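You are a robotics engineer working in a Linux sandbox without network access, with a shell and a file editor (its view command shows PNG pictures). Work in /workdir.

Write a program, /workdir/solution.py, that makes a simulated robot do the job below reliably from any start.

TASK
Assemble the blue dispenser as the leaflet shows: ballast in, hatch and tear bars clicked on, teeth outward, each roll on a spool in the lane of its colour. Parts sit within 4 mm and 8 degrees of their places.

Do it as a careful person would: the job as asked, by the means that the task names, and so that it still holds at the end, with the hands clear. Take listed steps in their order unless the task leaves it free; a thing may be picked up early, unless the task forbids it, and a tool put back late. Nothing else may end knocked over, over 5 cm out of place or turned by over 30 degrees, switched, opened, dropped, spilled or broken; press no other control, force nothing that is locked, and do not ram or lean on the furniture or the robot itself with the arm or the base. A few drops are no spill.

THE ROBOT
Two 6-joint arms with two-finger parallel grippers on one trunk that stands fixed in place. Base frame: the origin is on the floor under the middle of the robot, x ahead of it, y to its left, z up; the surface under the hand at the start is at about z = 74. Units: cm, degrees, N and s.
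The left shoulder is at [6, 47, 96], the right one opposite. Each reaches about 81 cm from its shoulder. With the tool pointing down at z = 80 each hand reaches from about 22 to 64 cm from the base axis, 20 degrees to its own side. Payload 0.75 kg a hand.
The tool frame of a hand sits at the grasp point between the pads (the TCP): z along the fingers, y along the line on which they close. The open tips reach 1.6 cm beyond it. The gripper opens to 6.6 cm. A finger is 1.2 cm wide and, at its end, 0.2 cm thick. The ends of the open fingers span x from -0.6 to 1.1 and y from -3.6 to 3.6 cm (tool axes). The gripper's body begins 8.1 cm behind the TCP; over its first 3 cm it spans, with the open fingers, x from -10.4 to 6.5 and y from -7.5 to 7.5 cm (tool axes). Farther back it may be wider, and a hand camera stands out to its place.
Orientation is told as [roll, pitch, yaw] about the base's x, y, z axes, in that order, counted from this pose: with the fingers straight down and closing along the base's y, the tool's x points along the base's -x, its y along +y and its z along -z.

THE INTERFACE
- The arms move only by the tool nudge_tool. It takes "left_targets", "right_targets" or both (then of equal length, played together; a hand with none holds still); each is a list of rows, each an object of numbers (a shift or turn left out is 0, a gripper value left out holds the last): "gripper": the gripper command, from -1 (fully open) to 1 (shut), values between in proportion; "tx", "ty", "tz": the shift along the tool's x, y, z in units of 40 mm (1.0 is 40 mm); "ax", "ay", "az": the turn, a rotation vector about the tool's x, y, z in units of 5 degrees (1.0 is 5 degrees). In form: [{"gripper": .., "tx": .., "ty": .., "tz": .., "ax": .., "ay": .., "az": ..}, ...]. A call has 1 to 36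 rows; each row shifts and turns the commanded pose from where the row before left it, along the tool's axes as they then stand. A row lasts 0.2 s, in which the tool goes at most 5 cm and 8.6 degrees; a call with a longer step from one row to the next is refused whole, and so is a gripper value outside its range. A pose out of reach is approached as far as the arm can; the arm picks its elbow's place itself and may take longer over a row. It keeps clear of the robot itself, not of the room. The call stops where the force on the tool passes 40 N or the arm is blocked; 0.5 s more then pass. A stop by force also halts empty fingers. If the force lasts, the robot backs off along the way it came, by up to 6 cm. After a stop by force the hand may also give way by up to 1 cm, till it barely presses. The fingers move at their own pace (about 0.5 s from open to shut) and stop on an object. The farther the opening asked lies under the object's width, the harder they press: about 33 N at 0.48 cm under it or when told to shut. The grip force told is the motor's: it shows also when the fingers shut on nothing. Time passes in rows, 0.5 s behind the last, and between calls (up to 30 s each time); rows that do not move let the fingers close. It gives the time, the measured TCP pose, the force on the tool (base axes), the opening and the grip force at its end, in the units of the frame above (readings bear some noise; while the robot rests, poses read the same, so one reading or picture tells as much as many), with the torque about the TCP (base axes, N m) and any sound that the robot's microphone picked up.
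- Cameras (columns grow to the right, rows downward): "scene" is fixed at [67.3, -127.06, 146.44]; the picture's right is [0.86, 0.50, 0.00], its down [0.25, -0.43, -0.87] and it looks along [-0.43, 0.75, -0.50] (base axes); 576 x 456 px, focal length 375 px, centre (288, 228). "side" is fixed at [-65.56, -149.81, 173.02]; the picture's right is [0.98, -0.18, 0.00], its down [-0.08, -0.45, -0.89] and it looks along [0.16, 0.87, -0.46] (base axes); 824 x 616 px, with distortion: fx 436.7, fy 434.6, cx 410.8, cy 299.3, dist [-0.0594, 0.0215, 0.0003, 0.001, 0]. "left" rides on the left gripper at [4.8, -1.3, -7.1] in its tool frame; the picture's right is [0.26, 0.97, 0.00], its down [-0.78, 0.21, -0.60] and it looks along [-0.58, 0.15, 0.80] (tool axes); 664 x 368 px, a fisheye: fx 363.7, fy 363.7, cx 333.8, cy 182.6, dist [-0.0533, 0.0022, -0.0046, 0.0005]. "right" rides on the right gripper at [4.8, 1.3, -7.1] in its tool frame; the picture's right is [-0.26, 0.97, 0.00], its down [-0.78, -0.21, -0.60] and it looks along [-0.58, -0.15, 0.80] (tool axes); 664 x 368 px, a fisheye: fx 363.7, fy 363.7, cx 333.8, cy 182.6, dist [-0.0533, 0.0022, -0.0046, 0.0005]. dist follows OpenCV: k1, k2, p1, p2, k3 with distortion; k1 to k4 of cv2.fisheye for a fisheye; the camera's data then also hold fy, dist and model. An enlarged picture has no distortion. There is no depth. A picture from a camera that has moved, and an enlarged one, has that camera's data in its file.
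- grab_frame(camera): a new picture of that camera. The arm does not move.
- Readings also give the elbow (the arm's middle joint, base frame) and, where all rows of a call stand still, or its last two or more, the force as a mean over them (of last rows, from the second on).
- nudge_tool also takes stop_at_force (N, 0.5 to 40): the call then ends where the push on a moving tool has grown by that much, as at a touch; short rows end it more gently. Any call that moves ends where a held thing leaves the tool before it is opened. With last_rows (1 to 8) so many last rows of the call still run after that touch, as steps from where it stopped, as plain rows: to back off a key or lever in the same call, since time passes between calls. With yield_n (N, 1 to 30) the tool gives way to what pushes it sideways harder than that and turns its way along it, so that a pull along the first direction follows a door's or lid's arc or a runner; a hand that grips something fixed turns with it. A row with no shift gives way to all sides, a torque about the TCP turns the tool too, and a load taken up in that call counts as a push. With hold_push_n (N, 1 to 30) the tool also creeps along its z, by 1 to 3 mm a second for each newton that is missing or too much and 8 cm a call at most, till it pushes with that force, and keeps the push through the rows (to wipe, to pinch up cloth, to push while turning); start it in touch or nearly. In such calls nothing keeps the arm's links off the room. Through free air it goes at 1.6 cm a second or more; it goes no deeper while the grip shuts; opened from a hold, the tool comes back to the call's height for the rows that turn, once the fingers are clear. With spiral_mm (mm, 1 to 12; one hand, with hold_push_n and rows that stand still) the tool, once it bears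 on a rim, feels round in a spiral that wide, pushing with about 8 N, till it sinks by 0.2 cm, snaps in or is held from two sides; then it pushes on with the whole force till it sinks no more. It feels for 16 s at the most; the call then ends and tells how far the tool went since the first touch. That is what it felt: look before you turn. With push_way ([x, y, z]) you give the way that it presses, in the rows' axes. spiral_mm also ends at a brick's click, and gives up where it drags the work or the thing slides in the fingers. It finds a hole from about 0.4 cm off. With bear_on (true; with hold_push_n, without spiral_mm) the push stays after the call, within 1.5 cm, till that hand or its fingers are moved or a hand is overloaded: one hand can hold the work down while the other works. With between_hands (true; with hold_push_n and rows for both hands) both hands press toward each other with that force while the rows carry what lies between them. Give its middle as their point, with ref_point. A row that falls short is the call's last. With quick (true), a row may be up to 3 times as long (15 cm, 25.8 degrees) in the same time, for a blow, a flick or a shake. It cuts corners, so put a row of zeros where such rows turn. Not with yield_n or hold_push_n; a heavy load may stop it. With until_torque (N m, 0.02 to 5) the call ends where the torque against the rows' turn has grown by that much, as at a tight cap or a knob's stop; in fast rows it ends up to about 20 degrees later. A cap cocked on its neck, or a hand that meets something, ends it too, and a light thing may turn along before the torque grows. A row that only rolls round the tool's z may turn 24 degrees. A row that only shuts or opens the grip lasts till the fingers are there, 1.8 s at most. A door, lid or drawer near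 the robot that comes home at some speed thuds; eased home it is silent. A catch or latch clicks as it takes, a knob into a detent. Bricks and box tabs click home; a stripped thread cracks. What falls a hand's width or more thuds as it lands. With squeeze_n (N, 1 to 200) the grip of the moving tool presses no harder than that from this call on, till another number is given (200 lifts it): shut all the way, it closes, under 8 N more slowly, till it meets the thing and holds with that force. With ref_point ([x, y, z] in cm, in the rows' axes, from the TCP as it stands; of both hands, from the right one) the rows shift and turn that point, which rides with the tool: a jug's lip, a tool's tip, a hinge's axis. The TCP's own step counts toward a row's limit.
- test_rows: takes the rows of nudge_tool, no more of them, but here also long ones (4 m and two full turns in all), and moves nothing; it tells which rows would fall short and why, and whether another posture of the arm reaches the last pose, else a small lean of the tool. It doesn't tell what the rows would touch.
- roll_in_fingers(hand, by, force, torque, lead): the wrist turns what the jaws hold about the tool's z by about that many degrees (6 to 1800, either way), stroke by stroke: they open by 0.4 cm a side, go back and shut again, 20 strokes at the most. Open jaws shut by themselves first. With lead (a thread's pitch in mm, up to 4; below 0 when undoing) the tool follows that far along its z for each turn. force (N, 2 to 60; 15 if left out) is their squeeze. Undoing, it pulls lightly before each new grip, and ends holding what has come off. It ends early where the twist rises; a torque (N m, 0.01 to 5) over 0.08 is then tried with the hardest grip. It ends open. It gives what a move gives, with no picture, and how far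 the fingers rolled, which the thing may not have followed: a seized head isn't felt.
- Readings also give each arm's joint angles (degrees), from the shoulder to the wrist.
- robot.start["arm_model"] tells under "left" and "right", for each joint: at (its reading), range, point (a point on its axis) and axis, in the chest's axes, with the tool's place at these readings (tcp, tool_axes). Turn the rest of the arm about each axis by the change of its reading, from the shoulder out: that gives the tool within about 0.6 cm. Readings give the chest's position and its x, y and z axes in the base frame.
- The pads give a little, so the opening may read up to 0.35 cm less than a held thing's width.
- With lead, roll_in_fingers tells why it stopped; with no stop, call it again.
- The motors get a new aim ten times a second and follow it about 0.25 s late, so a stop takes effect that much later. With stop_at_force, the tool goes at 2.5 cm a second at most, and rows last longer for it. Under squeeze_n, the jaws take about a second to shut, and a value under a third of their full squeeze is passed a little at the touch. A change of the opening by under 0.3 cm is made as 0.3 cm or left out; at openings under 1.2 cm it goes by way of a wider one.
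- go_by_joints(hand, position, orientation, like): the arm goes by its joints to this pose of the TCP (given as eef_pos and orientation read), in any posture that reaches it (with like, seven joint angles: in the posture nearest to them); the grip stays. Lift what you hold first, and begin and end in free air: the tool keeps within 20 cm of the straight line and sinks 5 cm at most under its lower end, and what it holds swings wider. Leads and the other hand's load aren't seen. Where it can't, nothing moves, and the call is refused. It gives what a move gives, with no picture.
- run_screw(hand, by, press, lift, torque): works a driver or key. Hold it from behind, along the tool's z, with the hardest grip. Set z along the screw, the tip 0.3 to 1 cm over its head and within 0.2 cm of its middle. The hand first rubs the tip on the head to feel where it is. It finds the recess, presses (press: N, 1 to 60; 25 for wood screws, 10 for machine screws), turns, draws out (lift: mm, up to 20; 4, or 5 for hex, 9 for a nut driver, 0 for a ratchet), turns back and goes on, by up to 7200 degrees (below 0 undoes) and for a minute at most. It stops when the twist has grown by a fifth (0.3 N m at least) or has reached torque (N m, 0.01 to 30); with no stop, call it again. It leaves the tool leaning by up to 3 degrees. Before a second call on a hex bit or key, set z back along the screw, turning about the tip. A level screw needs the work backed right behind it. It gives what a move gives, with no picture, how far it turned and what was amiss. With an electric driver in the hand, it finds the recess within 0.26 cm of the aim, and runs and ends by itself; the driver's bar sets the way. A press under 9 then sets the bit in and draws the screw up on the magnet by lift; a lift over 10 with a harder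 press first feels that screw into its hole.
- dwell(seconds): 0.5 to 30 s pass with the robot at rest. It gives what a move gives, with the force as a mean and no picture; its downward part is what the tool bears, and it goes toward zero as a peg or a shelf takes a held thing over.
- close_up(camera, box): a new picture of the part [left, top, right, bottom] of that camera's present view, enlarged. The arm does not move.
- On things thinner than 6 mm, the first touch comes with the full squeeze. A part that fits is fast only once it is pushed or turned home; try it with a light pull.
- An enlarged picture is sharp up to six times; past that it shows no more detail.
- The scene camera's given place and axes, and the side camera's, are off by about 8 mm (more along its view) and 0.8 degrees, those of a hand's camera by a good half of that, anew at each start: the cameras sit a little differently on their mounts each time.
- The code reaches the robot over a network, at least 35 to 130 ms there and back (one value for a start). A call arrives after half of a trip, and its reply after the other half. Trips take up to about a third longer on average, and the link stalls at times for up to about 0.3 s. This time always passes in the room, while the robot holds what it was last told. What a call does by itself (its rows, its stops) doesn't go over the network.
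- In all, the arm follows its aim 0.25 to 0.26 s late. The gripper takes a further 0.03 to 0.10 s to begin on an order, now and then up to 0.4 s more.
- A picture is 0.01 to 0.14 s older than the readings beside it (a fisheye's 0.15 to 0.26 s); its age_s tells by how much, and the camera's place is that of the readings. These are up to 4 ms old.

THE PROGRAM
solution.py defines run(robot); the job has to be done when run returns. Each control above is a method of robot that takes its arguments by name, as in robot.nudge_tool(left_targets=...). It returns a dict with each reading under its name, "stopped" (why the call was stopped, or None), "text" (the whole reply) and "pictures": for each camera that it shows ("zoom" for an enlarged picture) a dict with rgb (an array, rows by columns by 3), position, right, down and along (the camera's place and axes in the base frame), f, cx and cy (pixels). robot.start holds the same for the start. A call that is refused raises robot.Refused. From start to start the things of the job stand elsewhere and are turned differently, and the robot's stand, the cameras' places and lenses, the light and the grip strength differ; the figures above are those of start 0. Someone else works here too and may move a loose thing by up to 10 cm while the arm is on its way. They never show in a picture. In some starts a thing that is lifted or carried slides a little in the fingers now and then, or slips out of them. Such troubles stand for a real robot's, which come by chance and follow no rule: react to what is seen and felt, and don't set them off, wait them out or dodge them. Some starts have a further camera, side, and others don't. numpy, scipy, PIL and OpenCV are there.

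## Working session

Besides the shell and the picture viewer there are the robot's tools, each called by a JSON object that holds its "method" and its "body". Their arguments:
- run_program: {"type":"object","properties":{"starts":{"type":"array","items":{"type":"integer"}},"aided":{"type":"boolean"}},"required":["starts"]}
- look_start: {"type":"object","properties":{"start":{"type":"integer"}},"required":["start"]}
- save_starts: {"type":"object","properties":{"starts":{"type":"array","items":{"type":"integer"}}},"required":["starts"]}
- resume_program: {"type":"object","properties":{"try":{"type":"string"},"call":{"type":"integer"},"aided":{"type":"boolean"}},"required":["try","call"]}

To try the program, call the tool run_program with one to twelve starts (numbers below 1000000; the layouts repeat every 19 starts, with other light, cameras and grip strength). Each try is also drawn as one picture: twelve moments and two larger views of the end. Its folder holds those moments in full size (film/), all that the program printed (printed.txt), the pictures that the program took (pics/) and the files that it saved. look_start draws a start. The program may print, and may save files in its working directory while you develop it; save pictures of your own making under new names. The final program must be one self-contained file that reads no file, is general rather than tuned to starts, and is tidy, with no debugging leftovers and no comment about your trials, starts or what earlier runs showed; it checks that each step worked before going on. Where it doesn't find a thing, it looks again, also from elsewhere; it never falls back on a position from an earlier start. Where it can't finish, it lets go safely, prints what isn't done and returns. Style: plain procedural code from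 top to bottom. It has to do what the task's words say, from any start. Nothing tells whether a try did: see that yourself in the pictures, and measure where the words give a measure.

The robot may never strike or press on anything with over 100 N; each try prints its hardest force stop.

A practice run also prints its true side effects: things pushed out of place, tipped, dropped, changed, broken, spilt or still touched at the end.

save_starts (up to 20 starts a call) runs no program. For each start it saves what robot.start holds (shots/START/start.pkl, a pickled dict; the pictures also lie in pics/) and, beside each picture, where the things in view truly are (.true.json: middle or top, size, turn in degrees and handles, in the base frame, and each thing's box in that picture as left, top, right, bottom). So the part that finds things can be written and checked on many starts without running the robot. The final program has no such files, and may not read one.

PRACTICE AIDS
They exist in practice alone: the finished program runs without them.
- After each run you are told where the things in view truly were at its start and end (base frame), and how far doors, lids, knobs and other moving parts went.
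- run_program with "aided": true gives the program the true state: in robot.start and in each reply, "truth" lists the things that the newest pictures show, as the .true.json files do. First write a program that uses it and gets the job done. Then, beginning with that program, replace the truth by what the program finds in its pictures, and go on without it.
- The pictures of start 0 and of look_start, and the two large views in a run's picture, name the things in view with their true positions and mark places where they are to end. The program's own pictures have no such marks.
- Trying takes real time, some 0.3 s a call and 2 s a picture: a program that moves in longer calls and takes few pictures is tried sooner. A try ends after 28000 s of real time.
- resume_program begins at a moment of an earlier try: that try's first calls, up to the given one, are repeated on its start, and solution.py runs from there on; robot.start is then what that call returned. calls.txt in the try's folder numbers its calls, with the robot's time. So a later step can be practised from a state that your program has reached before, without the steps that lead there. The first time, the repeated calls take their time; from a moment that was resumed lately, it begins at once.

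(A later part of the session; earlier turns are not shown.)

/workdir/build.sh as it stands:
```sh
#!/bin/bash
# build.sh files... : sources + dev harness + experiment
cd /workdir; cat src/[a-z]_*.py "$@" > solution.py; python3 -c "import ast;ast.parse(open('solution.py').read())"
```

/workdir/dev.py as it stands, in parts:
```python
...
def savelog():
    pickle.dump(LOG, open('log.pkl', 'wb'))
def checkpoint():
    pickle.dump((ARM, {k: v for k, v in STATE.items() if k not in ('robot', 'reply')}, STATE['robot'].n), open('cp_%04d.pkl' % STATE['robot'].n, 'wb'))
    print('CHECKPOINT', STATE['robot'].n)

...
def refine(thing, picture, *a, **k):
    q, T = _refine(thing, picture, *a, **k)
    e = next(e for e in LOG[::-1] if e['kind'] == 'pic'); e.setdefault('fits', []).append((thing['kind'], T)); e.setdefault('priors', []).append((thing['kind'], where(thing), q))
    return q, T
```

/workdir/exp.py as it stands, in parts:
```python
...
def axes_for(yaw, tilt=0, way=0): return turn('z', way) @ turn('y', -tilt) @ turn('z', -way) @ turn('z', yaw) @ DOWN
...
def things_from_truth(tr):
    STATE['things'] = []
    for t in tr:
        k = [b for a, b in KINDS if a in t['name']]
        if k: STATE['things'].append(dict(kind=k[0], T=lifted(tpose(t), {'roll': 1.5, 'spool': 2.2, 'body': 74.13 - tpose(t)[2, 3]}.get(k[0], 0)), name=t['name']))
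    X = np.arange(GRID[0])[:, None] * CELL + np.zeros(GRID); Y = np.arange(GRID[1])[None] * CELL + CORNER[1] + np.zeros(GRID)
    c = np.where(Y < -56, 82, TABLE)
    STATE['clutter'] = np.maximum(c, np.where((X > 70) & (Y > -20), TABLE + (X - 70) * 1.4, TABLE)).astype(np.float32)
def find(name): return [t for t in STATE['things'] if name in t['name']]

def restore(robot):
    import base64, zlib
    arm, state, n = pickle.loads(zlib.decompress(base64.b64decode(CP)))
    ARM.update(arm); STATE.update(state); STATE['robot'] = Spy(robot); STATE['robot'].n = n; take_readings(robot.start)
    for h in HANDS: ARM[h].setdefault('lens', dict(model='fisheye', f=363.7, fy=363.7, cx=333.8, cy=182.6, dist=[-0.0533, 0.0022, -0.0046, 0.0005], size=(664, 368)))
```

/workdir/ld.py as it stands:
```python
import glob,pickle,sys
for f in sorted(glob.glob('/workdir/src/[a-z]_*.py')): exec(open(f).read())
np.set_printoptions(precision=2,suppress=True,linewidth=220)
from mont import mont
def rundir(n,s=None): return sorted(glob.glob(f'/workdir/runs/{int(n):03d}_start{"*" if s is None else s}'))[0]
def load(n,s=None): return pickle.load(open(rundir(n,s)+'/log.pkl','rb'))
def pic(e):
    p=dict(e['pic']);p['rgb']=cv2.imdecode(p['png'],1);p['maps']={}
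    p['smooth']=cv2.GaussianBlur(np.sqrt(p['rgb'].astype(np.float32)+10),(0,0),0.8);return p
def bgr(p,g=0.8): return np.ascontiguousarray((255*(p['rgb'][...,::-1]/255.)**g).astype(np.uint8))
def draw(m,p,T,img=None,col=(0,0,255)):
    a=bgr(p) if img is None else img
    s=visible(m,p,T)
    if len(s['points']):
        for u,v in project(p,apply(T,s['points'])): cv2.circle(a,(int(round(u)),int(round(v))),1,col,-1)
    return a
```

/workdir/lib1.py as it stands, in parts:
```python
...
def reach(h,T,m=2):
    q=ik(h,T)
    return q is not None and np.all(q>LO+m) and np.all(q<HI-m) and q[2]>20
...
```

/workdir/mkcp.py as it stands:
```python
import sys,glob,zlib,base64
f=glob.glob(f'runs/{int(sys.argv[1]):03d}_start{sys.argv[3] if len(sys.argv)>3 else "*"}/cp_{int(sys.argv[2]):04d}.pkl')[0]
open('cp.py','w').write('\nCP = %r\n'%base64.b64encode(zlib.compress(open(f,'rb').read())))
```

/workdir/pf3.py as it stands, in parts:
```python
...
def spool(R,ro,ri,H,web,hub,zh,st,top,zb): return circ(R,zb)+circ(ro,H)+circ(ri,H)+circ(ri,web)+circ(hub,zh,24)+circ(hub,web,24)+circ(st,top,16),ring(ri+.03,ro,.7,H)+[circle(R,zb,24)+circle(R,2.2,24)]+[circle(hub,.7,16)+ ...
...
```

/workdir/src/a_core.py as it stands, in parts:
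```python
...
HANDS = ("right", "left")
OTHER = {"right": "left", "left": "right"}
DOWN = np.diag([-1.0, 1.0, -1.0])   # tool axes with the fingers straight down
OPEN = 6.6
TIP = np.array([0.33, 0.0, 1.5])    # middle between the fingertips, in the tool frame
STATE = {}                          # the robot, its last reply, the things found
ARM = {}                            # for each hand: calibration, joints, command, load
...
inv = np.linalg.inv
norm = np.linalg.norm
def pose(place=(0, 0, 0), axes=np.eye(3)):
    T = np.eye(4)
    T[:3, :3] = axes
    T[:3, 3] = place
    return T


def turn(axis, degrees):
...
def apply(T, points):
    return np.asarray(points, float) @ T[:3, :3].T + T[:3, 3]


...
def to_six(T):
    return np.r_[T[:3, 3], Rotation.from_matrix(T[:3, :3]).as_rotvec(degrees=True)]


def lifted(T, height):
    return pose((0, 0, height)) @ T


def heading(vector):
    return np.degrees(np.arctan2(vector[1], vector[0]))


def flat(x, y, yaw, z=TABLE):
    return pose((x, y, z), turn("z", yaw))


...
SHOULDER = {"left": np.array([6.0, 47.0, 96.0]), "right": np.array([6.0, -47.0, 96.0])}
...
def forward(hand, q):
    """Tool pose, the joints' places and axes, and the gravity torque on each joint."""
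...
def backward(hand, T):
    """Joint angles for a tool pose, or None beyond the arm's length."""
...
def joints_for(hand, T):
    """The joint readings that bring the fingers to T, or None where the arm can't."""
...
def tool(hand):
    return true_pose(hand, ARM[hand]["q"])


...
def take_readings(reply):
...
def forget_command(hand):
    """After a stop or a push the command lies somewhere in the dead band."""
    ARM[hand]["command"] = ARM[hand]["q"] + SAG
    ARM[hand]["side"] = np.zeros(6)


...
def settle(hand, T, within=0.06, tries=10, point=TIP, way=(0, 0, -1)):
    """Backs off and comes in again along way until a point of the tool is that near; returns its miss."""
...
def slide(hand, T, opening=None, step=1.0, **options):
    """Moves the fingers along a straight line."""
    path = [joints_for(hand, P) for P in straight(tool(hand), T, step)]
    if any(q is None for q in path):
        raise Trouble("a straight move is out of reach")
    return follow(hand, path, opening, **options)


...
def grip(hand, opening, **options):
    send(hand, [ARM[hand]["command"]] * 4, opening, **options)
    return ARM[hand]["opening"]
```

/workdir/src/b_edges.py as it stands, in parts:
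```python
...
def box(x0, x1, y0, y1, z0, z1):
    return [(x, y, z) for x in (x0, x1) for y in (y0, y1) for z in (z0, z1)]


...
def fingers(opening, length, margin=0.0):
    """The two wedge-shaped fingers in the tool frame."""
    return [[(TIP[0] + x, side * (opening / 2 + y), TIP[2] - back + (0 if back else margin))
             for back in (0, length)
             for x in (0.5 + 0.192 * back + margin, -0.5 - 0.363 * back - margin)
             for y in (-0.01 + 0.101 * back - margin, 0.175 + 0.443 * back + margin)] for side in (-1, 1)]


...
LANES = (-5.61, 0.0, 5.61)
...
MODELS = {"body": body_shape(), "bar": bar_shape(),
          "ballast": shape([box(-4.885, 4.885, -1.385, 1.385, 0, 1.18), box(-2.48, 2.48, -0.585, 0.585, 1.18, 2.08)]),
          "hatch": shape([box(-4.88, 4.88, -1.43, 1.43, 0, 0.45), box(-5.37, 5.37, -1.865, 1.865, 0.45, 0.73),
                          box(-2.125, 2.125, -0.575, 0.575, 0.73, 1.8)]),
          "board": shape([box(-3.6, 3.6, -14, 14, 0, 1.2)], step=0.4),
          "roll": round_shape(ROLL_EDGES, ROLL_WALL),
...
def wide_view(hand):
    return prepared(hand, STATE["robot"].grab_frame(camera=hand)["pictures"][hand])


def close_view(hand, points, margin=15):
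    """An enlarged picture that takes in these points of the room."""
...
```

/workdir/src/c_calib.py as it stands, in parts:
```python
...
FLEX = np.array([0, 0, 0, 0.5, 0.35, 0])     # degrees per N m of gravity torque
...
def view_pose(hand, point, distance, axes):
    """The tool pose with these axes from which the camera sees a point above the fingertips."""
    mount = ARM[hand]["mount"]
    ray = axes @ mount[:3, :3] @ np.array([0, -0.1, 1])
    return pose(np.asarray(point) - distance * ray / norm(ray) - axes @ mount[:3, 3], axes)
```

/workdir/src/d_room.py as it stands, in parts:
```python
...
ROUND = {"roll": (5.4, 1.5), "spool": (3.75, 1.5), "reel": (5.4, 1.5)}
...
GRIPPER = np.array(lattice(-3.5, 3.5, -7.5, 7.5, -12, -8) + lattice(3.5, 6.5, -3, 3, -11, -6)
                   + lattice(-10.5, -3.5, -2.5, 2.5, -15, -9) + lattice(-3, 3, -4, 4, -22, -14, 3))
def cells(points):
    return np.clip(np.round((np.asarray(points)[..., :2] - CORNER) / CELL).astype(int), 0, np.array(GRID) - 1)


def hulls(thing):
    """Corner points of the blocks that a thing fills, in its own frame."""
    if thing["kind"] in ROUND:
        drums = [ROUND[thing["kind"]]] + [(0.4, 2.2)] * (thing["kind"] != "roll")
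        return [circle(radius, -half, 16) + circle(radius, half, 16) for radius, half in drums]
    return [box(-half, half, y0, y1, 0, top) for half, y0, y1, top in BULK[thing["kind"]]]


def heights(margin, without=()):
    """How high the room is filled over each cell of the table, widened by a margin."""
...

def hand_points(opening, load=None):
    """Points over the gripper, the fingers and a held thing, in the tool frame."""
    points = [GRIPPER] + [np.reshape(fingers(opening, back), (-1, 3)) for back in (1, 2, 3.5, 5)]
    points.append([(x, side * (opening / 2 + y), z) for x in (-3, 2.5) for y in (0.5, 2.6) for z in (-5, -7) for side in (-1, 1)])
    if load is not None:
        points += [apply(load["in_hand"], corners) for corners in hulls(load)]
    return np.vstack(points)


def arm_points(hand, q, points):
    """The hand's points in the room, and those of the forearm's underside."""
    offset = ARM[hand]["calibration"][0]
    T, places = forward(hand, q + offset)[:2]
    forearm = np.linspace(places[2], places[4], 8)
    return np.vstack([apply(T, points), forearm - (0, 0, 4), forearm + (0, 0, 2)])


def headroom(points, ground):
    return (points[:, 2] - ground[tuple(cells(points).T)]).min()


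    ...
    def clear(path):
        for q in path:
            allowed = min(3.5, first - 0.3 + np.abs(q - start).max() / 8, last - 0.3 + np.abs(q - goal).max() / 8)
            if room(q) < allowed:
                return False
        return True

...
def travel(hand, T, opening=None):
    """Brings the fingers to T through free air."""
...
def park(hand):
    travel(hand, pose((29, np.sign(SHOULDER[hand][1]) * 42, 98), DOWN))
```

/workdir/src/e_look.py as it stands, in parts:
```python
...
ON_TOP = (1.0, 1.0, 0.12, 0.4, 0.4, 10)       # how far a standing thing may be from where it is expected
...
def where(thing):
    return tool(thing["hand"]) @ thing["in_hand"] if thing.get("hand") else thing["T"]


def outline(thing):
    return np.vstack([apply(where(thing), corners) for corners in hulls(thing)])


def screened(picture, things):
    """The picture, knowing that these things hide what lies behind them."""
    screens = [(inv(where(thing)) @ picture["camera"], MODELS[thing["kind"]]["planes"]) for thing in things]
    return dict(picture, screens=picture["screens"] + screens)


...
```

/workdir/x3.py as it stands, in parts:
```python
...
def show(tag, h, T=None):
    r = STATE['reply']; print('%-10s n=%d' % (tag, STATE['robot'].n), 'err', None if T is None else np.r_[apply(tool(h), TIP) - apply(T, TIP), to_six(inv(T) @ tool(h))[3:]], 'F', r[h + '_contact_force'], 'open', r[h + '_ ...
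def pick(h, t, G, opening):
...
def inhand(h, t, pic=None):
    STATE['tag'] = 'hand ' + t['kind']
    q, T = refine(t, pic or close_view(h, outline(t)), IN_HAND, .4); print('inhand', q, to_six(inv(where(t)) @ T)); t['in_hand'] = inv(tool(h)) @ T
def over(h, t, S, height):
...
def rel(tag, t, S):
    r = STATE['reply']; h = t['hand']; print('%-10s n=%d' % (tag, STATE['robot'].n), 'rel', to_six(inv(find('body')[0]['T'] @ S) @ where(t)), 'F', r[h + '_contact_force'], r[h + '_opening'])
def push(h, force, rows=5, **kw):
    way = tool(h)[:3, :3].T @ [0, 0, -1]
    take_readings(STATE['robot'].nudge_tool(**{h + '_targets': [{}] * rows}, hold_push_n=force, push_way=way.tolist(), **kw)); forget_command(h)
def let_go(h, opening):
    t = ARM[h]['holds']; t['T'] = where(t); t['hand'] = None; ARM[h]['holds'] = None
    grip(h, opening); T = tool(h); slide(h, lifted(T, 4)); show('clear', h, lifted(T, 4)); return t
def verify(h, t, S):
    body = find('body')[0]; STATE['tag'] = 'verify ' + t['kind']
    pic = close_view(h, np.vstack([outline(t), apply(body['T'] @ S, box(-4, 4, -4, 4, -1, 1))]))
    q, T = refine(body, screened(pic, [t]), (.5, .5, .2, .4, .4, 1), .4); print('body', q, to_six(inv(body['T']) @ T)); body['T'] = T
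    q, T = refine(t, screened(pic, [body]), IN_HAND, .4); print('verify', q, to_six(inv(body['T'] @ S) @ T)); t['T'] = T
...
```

View /workdir/v/a.png

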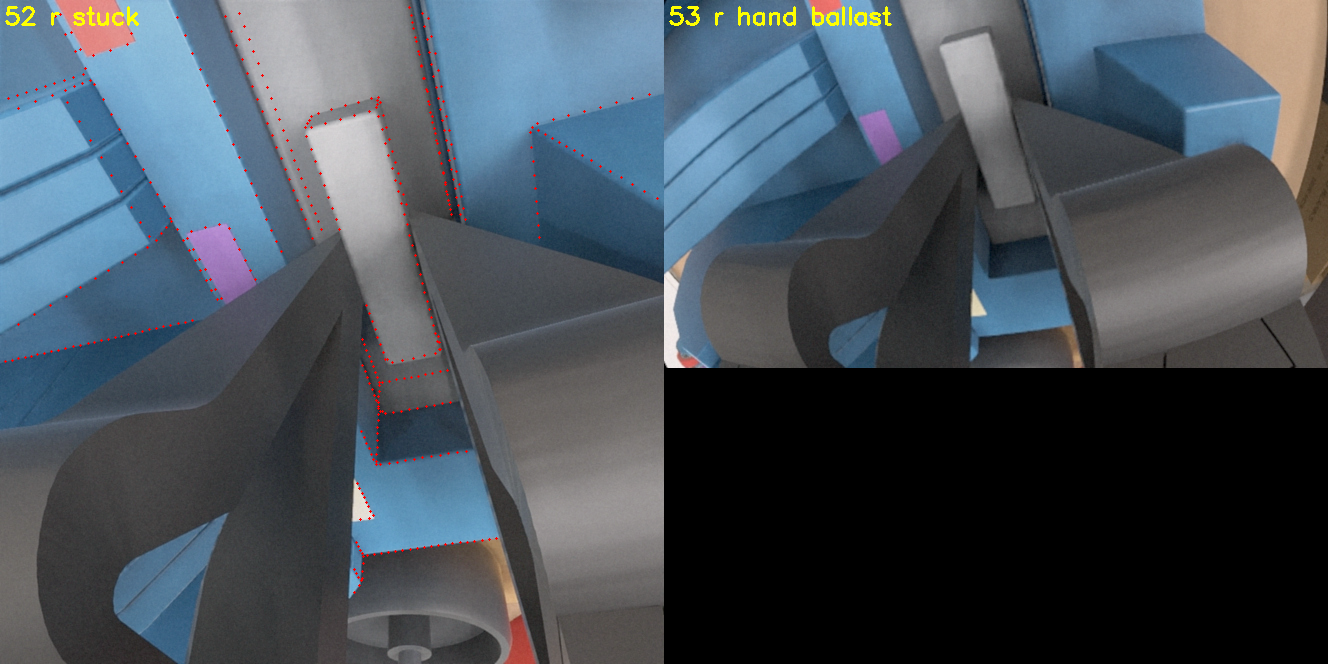

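```bash
cd /workdir && python3 - <<'E'
s=open('src/d_room.py').read()
a=s.index('def hand_points(');b=s.index('def arm_points(')
s=s[:a]+'''def hand_points(opening, load=None):
    """Points over the gripper, the fingers and a held thing, in the tool frame."""
    corners = np.array(fingers(opening, 1.0)).reshape(2, 2, 4, 3)
    rims = np.concatenate([corners, (corners[:, :, [0, 1]] + corners[:, :, [2, 3]]) / 2], axis=2)
    points = [GRIPPER] + [(rims[:, 0] + back * (rims[:, 1] - rims[:, 0])).reshape(-1, 3)
                          for back in (0, 0.4, 0.8, 1.3, 1.9, 2.6, 3.4, 4.2, 5, 6, 7, 8)]
    if load is not None:
        points += [apply(load["in_hand"], corners) for corners in hulls(load)]
    return np.vstack(points)


'''+s[b:]
open('src/d_room.py','w').write(s)
E
cat > src/f_plan.py <<'E'


# ---------------------------------------------------------------- choosing grasps

TILTS = (0, 14, -14, 28, -28, 38, -38, 46, -46)


def grasp(tip, axes, width, opening, cost):
    """A way to hold a thing: the tool's pose in its frame, the thing's width there, the opening to come with."""
    return dict(G=pose(np.asarray(tip) - axes @ TIP, axes), width=width, opening=opening, cost=cost)


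def grasps_from_above(kind):
    """Grasps for a thing that stands on the table; each may lean about the line on which the fingers close."""
    result = []
    for tilt, flip in itertools.product(TILTS, (0, 180)):
        sine, cost = np.sin(np.radians(tilt)), (tilt / 25) ** 2

        def add(y, z, yaw, width, opening, extra=0.0, sunk=0.0):
            axes = turn("z", yaw + flip) @ DOWN @ turn("y", tilt)
            tip = np.array([0, y, z + 0.5 * abs(sine)]) + sunk / 2 * np.r_[axes[:2, 2], 0]
            result.append(grasp(tip, axes, width, opening, cost + extra))

        if kind in ("ballast", "hatch"):
            add(0, 1.35 if kind == "ballast" else 0.92, 0, 1.15, 3.0)
            if abs(tilt) < 30:
                add(0, 1.35 if kind == "ballast" else 0.92, 90, 4.95 if kind == "ballast" else 4.25, OPEN, 1.5)
        elif kind == "bar":
            add(0, 0.3, 90, 3.35, 5.0)
            add(-0.2, 0.45, 0, 2.0, 3.8, ROUGH)
        elif kind == "spool":
            add(0, 0.55, 0, 1.6, 3.2)
        elif kind == "roll":
            add(4.615, 0.4, 0, 1.6, 3.4, sunk=1.1)
        elif kind == "reel":
            add(4.355, 0.42, 0, 2.1, 3.4, sunk=1.1)
    return result


def grasps_across_faces():
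    """Grasps over both faces of a roll and the rim of its spool."""
    inward = turn("x", 90)
    return [grasp((0, 3.05, 0), turn("z", skew) @ inward @ turn("z", flip), 3.0, OPEN, (skew / 14) ** 2)
            for skew in (0, 10, -10, 20, -20) for flip in (0, 180)]


ROUGH = 12.0        # the cost of a grasp that is good only for bringing a thing nearer


def alike(kind, T):
    """The poses in which a thing looks the same as at T."""
    angles = range(0, 360, 12) if kind in ROUND else (0,) if kind == "bar" else (0, 180)
    return [T @ flat(0, 0, angle, 0) for angle in angles]


def strain(hand, *poses):
    """How awkward these poses are for the arm; infinite out of reach."""
    worst = 0.0
    for T in poses:
        q = joints_for(hand, T)
        if q is None:
            return np.inf
        squeezed = np.array([(55 - q[2]) / 14, (q[2] - 140) / 12, (36 - q[4]) / 12, (q[4] - 106) / 8, (abs(q[5]) - 110) / 40])
        worst = max(worst, np.sum(squeezed.clip(0) ** 2) + (q[3] / 90) ** 2)
    return worst


def distance_to(thing, points, T=None):
    """How near points come to a thing's solids; below zero inside."""
    local = apply(inv(where(thing) if T is None else T), points)
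    local = local[norm(local, axis=1) < (19 if thing["kind"] in ("body", "board") else 9)]
    if not len(local):
        return 3.0
    return min((local @ own[:, :3].T + own[:, 3]).max(1).min() for own in MODELS[thing["kind"]]["planes"])


def crowding(hand, T, opening, without, ground):
    """How tight the room is round the hand at T; infinite where it would touch something."""
    points = arm_points(hand, joints_for(hand, T), hand_points(opening))
    points[:-16] = apply(T, hand_points(opening))
    slack = 0.04 * norm(points - apply(T, TIP), axis=1).clip(0, 25)
    room = (points[:, 2] - ground[tuple(cells(points).T)] - slack).min() + 1.0
    if room < 1.1:
        return np.inf
    for thing in STATE["things"]:
        if not thing.get("hand") and not any(thing is other for other in without):
            for part in (slack < 0.12, slack >= 0.12):
                room = min(room, distance_to(thing, points[part]) - slack[part].min() * 2)
    return np.inf if room < 0.08 else 0.25 / min(room, 1.0) - 0.25


def best_pose(hand, hold, poses, opening, without, ground):
    """The cost and the thing's pose, of those given, at which this grasp is easiest."""
    options = []
    for T in poses:
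        P = T @ hold["G"]
        if norm(P[:3, 3] - 20 * P[:3, 2] - SHOULDER[hand]) < 61:
            options.append((strain(hand, P, lifted(P, 4)), len(options), T))
    best = np.inf, None
    for cost, _, T in sorted(options):
        if cost >= best[0]:
            break
        cost += crowding(hand, T @ hold["G"], opening, without, ground)
        if cost < best[0]:
            best = cost, T
    return best


def options_for(holds, poses, without, extra=None):
    """For each hand and grasp that works at one of the poses: (cost, hand, grasp, the thing's pose)."""
    ground = heights(1.0, STATE["things"])
    result = []
    for hand, hold in itertools.product(HANDS, holds):
        opening = hold["opening"] if extra is None else min(OPEN, hold["width"] + extra)
        cost, T = best_pose(hand, hold, poses, opening, without, ground)
        if cost < np.inf:
            result.append((cost + hold["cost"] / 2, hand, hold, T))
    return sorted(result, key=lambda option: option[0])
E
cat > off1.py <<'E'
exec(open('ld.py').read()); exec(open('exp.py').read())
import time
def setup(s):
    st=pickle.load(open(f'shots/{s}/start.pkl','rb'))
    import json
    tr={}
    for f in glob.glob(f'shots/{s}/**/*.true.json',recursive=True):
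        j=json.load(open(f)); j=j if isinstance(j,list) else j.get('things',j)
        for t in j: tr[(t['name'],tuple(t.get('centre',t.get('middle',()))))]=t
    STATE.clear(); things_from_truth(list(tr.values())); STATE.pop('clutter')
    for h in HANDS: ARM[h]=dict(calibration=np.array([np.zeros(6),FLEX,np.zeros(6)]),holds=None,opening=6.6,q=np.array([0,0,90,0,90,0.]))
    return list(tr.values())
def tl(g): 
    return '%d/%d'%(round(np.degrees(np.arccos(min(1,abs(g['G'][2,2]))))),round(g['width']*10))
def best(a,b):
    d=[(x[0]+y[0],x[1],x[2]) for x in a for y in b if x[1]==y[1] and x[2] is y[2]]
    s='pick %s place %s'%([ '%s%.1f:%s'%(h[0],o[0],tl(o[2])) for h in HANDS for o in [x for x in a if x[1]==h][:1]],[ '%s%.1f:%s'%(h[0],o[0],tl(o[2])) for h in HANDS for o in [x for x in b if x[1]==h][:1]])
    if d: c,h,g=min(d,key=lambda x:x[0]); s+=' direct %s %.1f %s'%(h,c,tl(g))
    else: s+=' NO DIRECT'
    return s
if __name__=='__main__':
  for s in map(int,sys.argv[1:]):
    t0=time.time();setup(s);B=find('body')[0]['T'];print('==',s,B[:2,3],heading(B[:3,0]).round())
    for name,S in (('weight',pose((0,-5.36,1.17))),('hatch',pose((0,-5.36,3.34)))):
        t=find(name)[0];H=grasps_from_above(t['kind'])
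        print(' ',name,best(options_for(H,alike(t['kind'],t['T']),[t]),options_for(H,alike(t['kind'],B@S),[t],0.4)))
    H=grasps_from_above('bar')
    for t,x in zip(find('tear'),LANES): print('  bar',best(options_for(H,[t['T']],[t]),options_for([g for g in H if g['cost']<ROUGH],[B@pose((x,-9.525,6.99))],[t],0.8)))
    H=grasps_across_faces()
    for x in LANES:
        S=B@pose((x,3.77,6.92),turn('y',90)@turn('z',90))
        o=options_for(H,[S@flat(0,0,a,0) for a in range(-30,31,5)],[],0.8); print('  lane',[ '%s%.1f:%d'%(h[0],o[0],np.degrees(np.arccos(-(o[3]@o[2]['G'])[2,2]))) for h in HANDS for o in [x for x in o if x[1]==h][:1]])
    for k in ('roll','axle'):
        for t in find(k):
            H=grasps_from_above(t['kind'] if k=='roll' or t['T'][2,3]<76.5 else 'reel'); print('  ',t['name'],t['T'][:3,3],best(options_for(H,alike('roll',t['T']),[t]),[])[:-18])
    print('  time',time.time()-t0)
E
ls shots/0 shots/0/pics; python3 off1.py 0 7
```

```text
shots/0:
pics
start.pkl

shots/0/pics:
000_left.json
000_left.png
000_left.true.json
000_right.json
000_right.png
000_right.true.json
000_scene.json
000_scene.png
000_scene.true.json
000_side.json
000_side.png
000_side.true.json
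== 0 [48.7  1.8] -71.0Traceback (most recent call last):
  File "/workdir/off1.py", line 26, in <module>
    print(' ',name,best(options_for(H,alike(t['kind'],t['T']),[t]),options_for(H,alike(t['kind'],B@S),[t],0.4)))
                        ~~~~~~~~~~~^^^^^^^^^^^^^^^^^^^^^^^^^^^^^^^
  File "<string>", line 115, in options_for
  File "<string>", line 103, in best_pose
  File "<string>", line 88, in crowding
    return umr_minimum(a, axis, None, out, keepdims, initial, where)
ValueError: zero-size array to reduction operation minimum which has no identity
```

```bash
cd /workdir && python3 - <<'E'
s=open('src/f_plan.py').read()
a=s.index('def distance_to(');b=s.index('def best_pose(')
s=s[:a]+'''def distances(thing, points):
    """How near each point comes to a thing's solids; below zero inside."""
    local = apply(inv(where(thing)), points)
    near = norm(local, axis=1) < (19 if thing["kind"] in ("body", "board") else 9)
    result = np.full(len(points), 3.0)
    if near.any():
        result[near] = np.min([(local[near] @ own[:, :3].T + own[:, 3]).max(1) for own in MODELS[thing["kind"]]["planes"]], axis=0)
    return result


def crowding(hand, T, opening, without, ground):
    """How tight the room is round the hand at T; infinite where it would touch something."""
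    own = hand_points(opening)
    points, margin = apply(T, own), 0.07 * (TIP[2] - own[:, 2])
    if (points[:, 2] - ground[tuple(cells(points).T)] - margin).min() < 0.1:
        return np.inf
    room = min([1.0] + [(distances(thing, points) - margin).min() for thing in STATE["things"]
                        if not thing.get("hand") and not any(thing is other for other in without)])
    return np.inf if room < 0.08 else 0.2 / room - 0.2


'''+s[b:]
open('src/f_plan.py','w').write(s)
E
(python3 off1.py 0 1 2 3 4 5 6 7 8 > v/o1.txt &  python3 off1.py 9 10 11 12 13 14 15 16 17 18 > v/o2.txt; wait); cat v/o1.txt v/o2.txt | sed "s/'//g; s/ stay tape//; s/axle //" | cut -c1-120
```

```text
== 0 [48.7  1.8] -71.0
  weight pick [r0.0:0/12] place [r1.5:14/50, l3.0:14/50] direct right 2.4 14/50
  hatch pick [r1.0:28/12] place [r0.8:14/12, l0.3:14/12] direct right 2.0 28/12
  bar pick [r0.0:0/34] place [r0.8:14/34, l0.5:0/34] direct right 1.2 14/34
  bar pick [r0.3:14/34] place [r0.6:14/34, l1.5:28/34] direct right 1.5 14/34
  bar pick [r0.2:14/34] place [r0.5:0/34] direct right 1.3 0/34
== 9 [42.9 -0.1] -83.0
  weight pick [r0.1:0/12] place [r1.0:0/50, l1.2:0/50] direct right 1.8 0/50
  hatch pick [r0.0:0/12] place [r0.2:0/12, l0.3:14/12] direct right 0.2 0/12
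  bar pick [r0.7:14/34] place [r0.6:14/34, l0.5:0/34] NO DIRECT
  bar pick [] place [r0.5:0/34, l0.5:0/34] NO DIRECT
  bar pick [r0.0:0/34] place [r0.5:0/34, l2.2:28/34] direct right 0.7 0/34Traceback (most recent call last):
  File "/workdir/off1.py", line 32, in <module>
    o=options_for(H,[S@flat(0,0,a,0) for a in range(-30,31,5)],[],0.8); print('  lane',[ '%s%.1f:%d'%(h[0],o[0],np.degrees(np.arccos(-(o[3]@o[2]['G'])[2,2]))) for h in HANDS for o in [x for x in o if x[1]==h][:1]])
                                                                                                                                                                                                   ^
UnboundLocalError: cannot access local variable 'o' where it is not associated with a value
Traceback (most recent call last):
  File "/workdir/off1.py", line 32, in <module>
    o=options_for(H,[S@flat(0,0,a,0) for a in range(-30,31,5)],[],0.8); print('  lane',[ '%s%.1f:%d'%(h[0],o[0],np.degrees(np.arccos(-(o[3]@o[2]['G'])[2,2]))) for h in HANDS for o in [x for x in o if x[1]==h][:1]])
                                                                                                                                                                                                   ^
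UnboundLocalError: cannot access local variable 'o' where it is not associated with a value
```

```bash
cd /workdir && sed -i "s/o=options_for(H,\[S@flat/oo=options_for(H,[S@flat/; s/for o in \[x for x in o if x\[1\]==h\]\[:1\]\])$/for o in [x for x in oo if x[1]==h][:1]])/; s/pose((0,-5.36,1.17))/pose((0,-5.36,1.9))/" off1.py && cat > t1.py <<'E'
__name__='x';exec(open('off1.py').read())
setup(9);t=find('tear')[1];g=heights(1.0,STATE['things'])
for H in grasps_from_above('bar'):
    P=t['T']@H['G'];q=joints_for('right',P);print(tl(H),P[:3,2],backward('right',P),strain('right',P,lifted(P,4)),crowding('right',P,H['opening'],[t],g))
E
python3 t1.py
```

```text
0/34 [ 0.  0. -1.] None inf 0.5862448450693387
0/20 [ 0.  0. -1.] None inf inf
0/34 [ 0.  0. -1.] None inf inf
0/20 [ 0.  0. -1.] None inf 0.011030434986675414
14/34 [-0.11 -0.22 -0.97] None inf 0.010056915382043757
14/20 [-0.22  0.11 -0.97] None inf 0.0
14/34 [ 0.11  0.22 -0.97] None inf inf
14/20 [ 0.22 -0.11 -0.97] None inf inf
14/34 [ 0.11  0.22 -0.97] None inf inf
14/20 [ 0.22 -0.11 -0.97] None inf inf
14/34 [-0.11 -0.22 -0.97] None inf 0.08889349213015552
14/20 [-0.22  0.11 -0.97] None inf 0.0
28/34 [-0.21 -0.42 -0.88] None inf 0.0
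28/20 [-0.42  0.21 -0.88] None inf 0.0
28/34 [ 0.21  0.42 -0.88] [ 31.45  63.27  48.02  19.93  46.11 137.42] 0.8026352836277019 inf
28/20 [ 0.42 -0.21 -0.88] None inf inf
28/34 [ 0.21  0.42 -0.88] [ 31.75  64.43  45.    19.21  47.76 -41.36] 0.5561910929359751 inf
28/20 [ 0.42 -0.21 -0.88] None inf inf
28/34 [-0.21 -0.42 -0.88] None inf 0.0
28/20 [-0.42  0.21 -0.88] None inf 0.0
38/34 [-0.28 -0.55 -0.79] None inf 0.0
38/20 [-0.55  0.28 -0.79] None inf 0.0
38/34 [ 0.28  0.55 -0.79] [ 29.75  59.17  60.79  38.43  32.9  119.  ] 0.30357245134196026 inf
38/20 [ 0.55 -0.28 -0.79] None inf inf
38/34 [ 0.28  0.55 -0.79] [ 30.04  59.63  58.95  36.98  33.84 -59.08] 0.20488317622727986 inf
38/20 [ 0.55 -0.28 -0.79] None inf inf
38/34 [-0.28 -0.55 -0.79] None inf 0.0
38/20 [-0.55  0.28 -0.79] None inf 0.0
46/34 [-0.33 -0.64 -0.69] None inf inf
46/20 [-0.64  0.33 -0.69] None inf inf
46/34 [ 0.33  0.64 -0.69] [28.44 58.11 67.59 61.84 27.57 95.56] 0.9694033402739628 inf
46/20 [ 0.64 -0.33 -0.69] None inf inf
46/34 [ 0.33  0.64 -0.69] [ 28.72  58.19  66.3   59.79  27.96 -81.94] 0.895556869545387 inf
46/20 [ 0.64 -0.33 -0.69] None inf inf
46/34 [-0.33 -0.64 -0.69] None inf 0.0
46/20 [-0.64  0.33 -0.69] None inf 0.0
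```

```bash
cd /workdir && (python3 off1.py 0 1 2 3 4 5 6 7 8 > v/o1.txt &  python3 off1.py 9 10 11 12 13 14 15 16 17 18 > v/o2.txt; wait); cat v/o1.txt v/o2.txt | sed "s/'//g; s/ stay tape//; s/axle //" | awk '/^==/{print;next} /lane/{l=l $0; n++; if(n%3==0){print l; l=""}; next} /NO DIRECT|\[\]/{print;next} /direct/{ if ($(NF-1)>4) print; next} /cream/{print; next} /spool/{s=s" | "$0; m++; if(m%3==0){gsub(/spool| pick|\/[0-9][0-9]|  /,"",s); print s; s=""}}' | cut -c1-200; grep time v/o1.txt | head -2
```

```text
== 0 [48.7  1.8] -71.0
  lane [r1.8:49, l0.2:19]  lane [r0.7:39, l2.1:39]  lane [r0.3:29]
   cream roll [ 70.6 -33.5  75.5] pick [r0.6:28/16] 
 | [38.3 17.6 76.7] [r3.0:46, l0.0:0]| [50.8 33.2 76.2] [l0.0:0]| [58.1 19.9 76.7] [l0.0:0] 
== 1 [52.6 -4.6] -119.0
  bar pick [r0.5:14/34] place [l0.6:14/34] NO DIRECT
  bar pick [r0.0:0/34] place [l0.7:14/34] NO DIRECT
  lane [l0.9:39]  lane [l2.1:49]  lane [r0.3:25, l3.2:49]
   cream roll [ 49.4 -38.4  75.5] pick [r0.0:0/16] 
 | [32.73.2 76.2] [r0.1:0, l0.0:0]| [55.6 23.76.2] [l0.0:0]| [59.11.5 76.7] [l0.5:14] 
== 2 [50.1 -2.2] -97.0
  bar pick [r0.2:14/34] place [r2.3:38/34, l0.5:0/34] NO DIRECT
  lane [l0.4:29]  lane [r0.9:39, l1.5:39]  lane [r0.2:25]
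   cream roll [ 73.4 -35.3  75.5] pick [r1.1:28/16] 
 | [45.2 15.3 76.7] [l0.0:0]| [55.2 15.76.7] [l0.0:0]| [65.2 14.8 76.7] [l0.8:28] 
== 3 [47.  -9.1] -78.0
  lane [r0.2:19]  lane [r0.1:14]  lane [r0.1:4]
   cream roll [ 51.2 -31.1  75.5] pick [r0.0:0/16] 
 | [36.95.8 76.7] [r0.1:0, l0.0:0]| [46.87.7 76.7] [r1.5:28, l0.0:0]| [56.69.5 76.7] [l0.3:14] 
== 4 [50.7 -0.3] -99.0
  hatch pick [] place [r0.9:14/12, l0.9:14/12] NO DIRECT
  bar pick [r0.0:0/34] place [l0.5:0/34] NO DIRECT
  lane [l0.3:29]  lane [r2.3:49, l0.8:39]  lane [r0.3:29, l3.1:49]
   cream roll [ 52.8 -31.3  75.5] pick [r0.0:0/16] 
 | [43.5 17.7 76.7] [l0.0:0]| [34.39.2 76.2] [r0.7:28, l0.0:0]| [63.3 14.4 76.7] [l0.7:28] 
== 5 [ 52.4 -20.2] 104.0
  bar pick [r0.7:28/34] place [r1.1:28/34] NO DIRECT
  lane [r0.0:0]  lane [r0.0:0]  lane [r0.0:0]
   cream roll [ 70.8 -42.8  75.5] pick [r0.6:28/16] 
 | [36.9 -4.2 76.7] [r0.0:0, l0.0:0]| [46.9 -3.3 76.7] [r0.0:0, l0.6:28]| [56.9 -2.5 76.7] [r0.9:28, l1.5:38] 
== 6 [ 56.8 -13.8] -66.0
  lane [r0.2:25]  lane [r0.2:25]  lane [r0.2:25]
   cream roll [ 73.5 -39.4  75.5] pick [r0.9:28/16] 
 | [38.15.2 76.7] [r0.2:14, l0.0:0]| [48. 6.6 76.7] [r1.1:28, l0.0:0]| [58.4 24.5 76.2] [l0.2:14] 
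== 7 [53.1  4.9] -88.0
  weight pick [r0.0:0/12] place [l1.1:14/50] NO DIRECT
  hatch pick [r0.2:14/12] place [r3.0:38/12, l0.3:14/12] NO DIRECT
  bar pick [r0.8:28/34] place [l0.5:0/34] NO DIRECT
  bar pick [r0.4:14/34] place [r1.9:38/34, l0.6:14/34] NO DIRECT
  lane [l0.2:25]  lane [l0.8:35]  lane [r1.8:39, l2.8:49]
   cream roll [ 62.8 -37.   75.5] pick [r0.0:0/16] 
 | [34.7 -3.5 76.2] [r0.0:0, l0.2:14]| [41.9 20.3 76.7] [l0.0:0]| [51.8 21.6 76.7] [l0.0:0] 
== 8 [38.7 -7.8] -100.0
  lane [r0.1:14, l0.2:25]  lane [r0.0:0, l0.9:39]  lane [r0.0:0]
   cream roll [ 50.8 -47.5  75.5] pick [r0.0:0/16] 
 | [35.1 11.9 76.7] [r0.6:28, l0.0:0]| [44.79.76.7] [r2.1:38, l0.0:0]| [54.26.76.7] [l0.3:14] 
== 9 [42.9 -0.1] -83.0
  bar pick [r0.7:14/34] place [r0.6:14/34, l0.5:0/34] NO DIRECT
  bar pick [] place [r0.5:0/34, l0.5:0/34] NO DIRECT
  lane [r0.9:39, l0.1:14]  lane [r0.2:25, l0.4:29]  lane [r0.1:14, l4.1:49]
   cream roll [ 51.9 -40.3  75.5] pick [r0.0:0/16] 
 | [28.9 14.5 76.7] [r0.7:28, l0.0:0]| [38.9 15.1 76.7] [r2.5:38, l0.0:0]| [48.9 15.7 76.7] [l0.0:0] 
== 10 [53.5  0.6] 4.0
  weight pick [r0.0:0/12] place [] NO DIRECT
  bar pick [r0.7:14/34] place [r0.6:14/34] NO DIRECT
  bar pick [r0.2:14/34] place [r1.2:28/34] NO DIRECT
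  bar pick [r0.2:14/34] place [] NO DIRECT
  lane [r0.8:39, l0.2:14]  lane [r3.4:49, l0.5:29]  lane [l2.3:39]
   cream roll [ 54.7 -34.8  75.5] pick [r0.0:0/16] 
 | [32.9 19.5 76.7] [r2.1:38, l0.0:0]| [31.44.6 76.2] [r0.2:14, l0.0:0]| [52.9 19.76.7] [l0.0:0] 
== 11 [42.4 -6. ] 87.0
  bar pick [r0.0:0/34] place [r1.2:28/34] NO DIRECT
  bar pick [r0.0:0/34] place [r2.2:38/34, l2.4:38/34] direct right 5.3 28/34
  lane [r0.0:0, l4.6:49]  lane [r0.0:0, l0.6:29]  lane [r0.1:10, l0.1:14]
   cream roll [ 66.2 -42.6  75.5] pick [r0.0:0/16] 
 | [38.5 10.7 76.7] [r1.4:28, l0.0:0]| [48.5 10.76.7] [l0.0:0]| [61.9 -9.76.2] [r1.6:28] 
== 12 [ 49.9 -14.9] -101.0
  hatch pick [] place [r0.2:0/12] NO DIRECT
  lane [r0.2:25]  lane [r0.1:10]  lane [r0.0:0]
   cream roll [ 64.9 -47.4  75.5] pick [r0.0:0/16] 
 | [38.13.76.7] [r0.0:0, l0.0:0]| [ 34.8 -31.176.2] [r0.0:0]| [57.76.9 76.7] [l0.6:28] 
== 13 [47.5 -0.7] -11.0
  lane [r0.2:25, l0.1:10]  lane [r0.3:29, l0.3:25]  lane [r0.8:39, l3.0:49]
   cream roll [ 54.  -32.4  75.5] pick [r0.0:0/16] 
 | [41.8 18.76.7] [l0.0:0]| [51.7 16.7 76.7] [l0.0:0]| [61.6 15.4 76.7] [l0.6:14] 
== 14 [52.4  7.1] -66.0
  weight pick [r0.0:0/12] place [l1.2:14/12] NO DIRECT
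  bar pick [r6.7:28/20] place [r1.1:28/34, l0.8:14/34] NO DIRECT
  lane [l0.1:14]  lane [r3.2:49, l1.1:39]  lane [r2.0:49]
   cream roll [ 51.9 -26.5  75.5] pick [r0.0:0/16] 
 | [37.8 24.9 76.7] [l0.0:0]| [47.8 25.2 76.7] [l0.0:0]| [57.8 25.4 76.7] [l0.0:0] 
== 15 [ 42.1 -10. ] 176.0
  hatch pick [] place [r0.2:0/12, l1.4:28/12] NO DIRECT
  lane [r0.0:0]  lane [r0.0:0, l1.8:49]  lane [r0.0:0, l0.7:35]
   cream roll [ 65.8 -39.1  75.5] pick [r0.0:0/16] 
 | [52.20.3 76.2] [l0.0:0]| [49.26.3 76.7] [r1.9:28, l0.0:0]| [59.26.1 76.7] [l0.7:28] 
== 16 [42.3 -4.4] -103.0
  lane [r1.1:39, l0.2:25]  lane [r0.1:14, l0.7:35]  lane [r0.0:0, l2.2:49]
   cream roll [ 61.4 -29.6  75.5] pick [r0.0:0/16] 
 | [37.9 13.4 76.7] [r1.5:38, l0.0:0]| [47.6 11.1 76.7] [l0.0:0]| [57.38.7 76.7] [l0.6:14] 
== 17 [44.4 -8.2] 67.0
  weight pick [r2.3:28/50] place [r1.0:0/50] NO DIRECT
  hatch pick [] place [r0.3:14/12] NO DIRECT
  bar pick [r0.9:28/34] place [r3.6:38/34] direct right 5.7 38/34
  lane [r0.0:0, l1.1:39]  lane [r0.0:0, l0.4:25]  lane [r0.7:25, l0.2:19]
   cream roll [ 34.6 -39.5  75.5] pick [r0.0:0/16] 
 | [34.3 14.1 76.7] [r0.7:28, l0.0:0]| [44.3 14.2 76.7] [l0.0:0]| [54.3 14.2 76.7] [l0.0:0] 
== 18 [41.9  2.3] -99.0
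  bar pick [r0.0:0/34, l10.4:14/20] place [l0.5:0/34] NO DIRECT
  lane [l0.1:10]  lane [r0.9:39, l0.2:19]  lane [r0.1:14, l0.4:29]
   cream roll [ 54.5 -30.5  75.5] pick [r0.0:0/16] 
 | [36.4 20.76.7] [l0.0:0]| [46.4 19.5 76.7] [l0.0:0]| [56.4 19.76.7] [l0.0:0] 
  time 1.3390319347381592
  time 1.291802167892456
```

```bash
cd /workdir && cat >> src/f_plan.py <<'E'


def meeting(giver, holds):
    """Where the other hand can take over what the giver holds: (cost, the giver's pose, the taker's grasp)."""
    taker, thing = OTHER[giver], ARM[giver]["holds"]
    ground, random = heights(2.0), np.random.default_rng(0)
    turned = [dict(hold, G=flat(0, 0, angle, 0) @ hold["G"]) for hold in holds for angle in range(0, 360, 20)] \
        if thing["kind"] in ROUND else holds
    giving = cKDTree(np.vstack([hand_points(ARM[giver]["opening"] + extra) for extra in (0, 1.5)]))
    apart = [hold for hold in turned if all(
        (giving.query(apply(thing["in_hand"] @ hold["G"] @ pose((0, 0, -back)), own))[0] - 1.2 + 0.12 * own[:, 2]).min() > 0
        for own in [hand_points(hold["opening"])] for back in (0, 3, 6))]
    if not apart:
        return np.inf, None, None
    relative = np.array([thing["in_hand"] @ hold["G"] for hold in apart])
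    options = []
    for _ in range(900):
        azimuth = random.uniform(20, 130) * np.sign(-SHOULDER[giver][1])
        axes = turn("z", azimuth) @ turn("y", -random.uniform(10, 85)) @ turn("z", random.uniform(-180, 180)) @ DOWN
        T = pose(random.uniform((27, -12, 84), (48, 12, 102)) - axes @ thing["in_hand"][:3, 3], axes)
        cost = strain(giver, T, T @ pose((0, 0, -5))) + (T[2, 3] - 84) / 20
        if cost < 3:
            taking = T @ relative
            wrists = taking[:, :3, 3] - 23 * taking[:, :3, 2] - SHOULDER[taker]
            handy = np.flatnonzero((np.abs(norm(wrists, axis=1) - 47) < 11) & (taking[:, 2, 2] < -0.15))
            for i in random.permutation(handy)[:8]:
                options.append((cost + apart[i]["cost"] / 2 + strain(taker, taking[i], taking[i] @ pose((0, 0, -6))),
                                len(options), T, i))
    for cost, _, T, i in sorted(options):
        if cost == np.inf:
            break
        clouds = [arm_points(giver, joints_for(giver, T), hand_points(3.5, thing)),
                  arm_points(taker, joints_for(taker, T @ relative[i]), hand_points(OPEN))]
        if min(headroom(cloud, ground) for cloud in clouds) > 3.5:
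            return cost, T, apart[i]
    return np.inf, None, None
E
python3 - <<'E'
s=open('/workdir/x3.py').read()
a=s.index('def push(');b=s.index('def let_go')
s=s[:a]+'''def push(h, force, rows=5, **kw):
    T = tool(h); a, b = (forward(h, joints_for(h, X))[0] for X in (T, lifted(T, -.5))); way = (inv(a) @ b)[:3, 3]
    take_readings(STATE['robot'].nudge_tool(**{h + '_targets': [{}] * rows}, hold_push_n=force, push_way=(way / norm(way)).tolist(), **kw)); forget_command(h)
'''+s[b:]
open('/workdir/x3.py','w').write(s)
E
cat > x6.py <<'E'
def relto(tag, t, S):
    r = STATE['reply']; h = t['hand']; d = inv(S) @ where(t); print('%-10s n=%d' % (tag, STATE['robot'].n), 'rel', d[:3, 3], 'axis', np.degrees(d[:2, 2]), 'F', r[h + '_contact_force'], r[h + '_opening'])
def run(robot):
    restore(robot)
    try:
        body = find('body')[0]
        travel('right', pose((42, -8, 96), axes_for(90, 0, 0)))
        for yaw in (90, 0, 180):
            travel('right', pose((40, -10, 96), axes_for(yaw - 30, 0, 0))); P = apply(tool('right'), (0, 0, -8))
            if yaw == 90: travel('left', view_pose('left', P, 30, axes_for(-70, 50, -70)))
            STATE['tag'] = 'gripper'; close_view('left', apply(tool('right'), box(-10, 7, -8, 8, -20, 2)))
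        park('right'); h = 'left'
        t = find('red')[0]; sp = find('axle')[1]
        H = grasps_from_above('roll')
        c, _, g, T = [o for o in options_for(H, alike('roll', t['T']), [t]) if o[1] == h][0]; t['T'] = T
        pick(h, t, g['G'], g['opening']); checkpoint()
        g2 = dict(g, G=inv(t['in_hand']), opening=3.0)
        c, S = best_pose(h, g2, alike('roll', sp['T']), 3.0, [sp], heights(1, STATE['things'])); print(c); sp['T'] = S
        travel(h, lifted(S @ g2['G'], 5)); STATE['tag'] = 'over roll'
        pic = close_view(h, np.vstack([outline(t), outline(sp)])); inhand(h, t, pic)
        q, T = refine(sp, screened(pic, [t]), ON_TOP[:5] + (.01,), .8); print('spool', q, to_six(inv(sp['T']) @ T)); sp['T'] = S = T
        P = S @ inv(t['in_hand']); slide(h, lifted(P, 4.2))
        print('settle', settle(h, lifted(P, 3.5), point=t['in_hand'][:3, 3])); relto('over', t, S); checkpoint()
        for f in (3, 3, 5): push(h, f, 10); relto('push', t, S)
        push(h, 1, 10); relto('unload', t, S)
        STATE['tag'] = 'on'; wide_view(h); checkpoint()
        let_go(h, 3.2)
        STATE['things'] = [x for x in STATE['things'] if x is not sp]; t['kind'] = 'reel'; t['T'] = S
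        STATE['tag'] = 'reel'; q, T = refine(t, close_view(h, outline(t)), ON_TOP, .5); print('reel', q, to_six(inv(S) @ T))
        H = grasps_from_above('reel')
        c, _, g, T = [o for o in options_for(H, alike('roll', t['T']), [t]) if o[1] == h][0]; t['T'] = T
        pick(h, t, g['G'], g['opening']); checkpoint()
        H = [g for g in grasps_across_faces() if g['cost'] < 1]
        t0 = time.time(); c, T, g = meeting(h, H); print('meet', c, time.time() - t0, T[:3, 3], T[:3, 2], joints_for(h, T))
        travel(h, T); inhand(h, t); o = 'right'
        travel(o, where(t) @ g['G'] @ pose((0, 0, -6)), 6.6); print(ARM[o]['q']); STATE['tag'] = 'meet'
        pic = close_view(o, outline(t)); q, T = refine(t, pic, (.4, .4, .4, .7, .7, .01), .6); print('taker sees', q, to_six(inv(where(t)) @ T)); checkpoint()
        P = T @ g['G']; slide(o, P @ pose((0, 0, -2))); slide(o, P); show('taker', o, P)
        grip(o, 0); show('shut', o, P); wide_view(o); wide_view(h)
        Tg = tool(h); grip(h, 3.4); show('giver', h, Tg); show('taker', o, P)
        t['hand'], t['in_hand'] = o, inv(tool(o)) @ T; ARM[h]['holds'] = None; ARM[o]['holds'] = t
        slide(h, Tg @ pose((0, 0, -6))); inhand(o, t); close_view(h, outline(t)); park(h); checkpoint(); h = o
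        S = pose((5.61, 3.77, 6.92), turn('y', 90) @ turn('z', 90)); g2 = dict(g, G=inv(t['in_hand']))
        seats = [X @ flat(0, 0, a, 0) for X in (S, S @ pose(axes=turn('y', 180))) for a in range(0, 360, 5)]
        seats = [body['T'] @ X for X in seats]
        c, S = best_pose(h, g2, seats, 3.8, [], heights(1, STATE['things'])); print(c); S = inv(body['T']) @ S
        travel(h, lifted(body['T'] @ S @ g2['G'], 9.5)); P = over(h, t, S, 8.2); checkpoint()
        for f in (3, 3, 3, 3, 5): push(h, f, 10); rel('push', t, S)
        push(h, 1, 10); rel('unload', t, S)
        let_go(h, 3.9); verify(h, t, S); wide_view(h); checkpoint()
    finally: savelog()
E
python3 mkcp.py 14 31; ./build.sh dev.py exp.py x3.py cp.py x6.py
```

```text
(no output)
```

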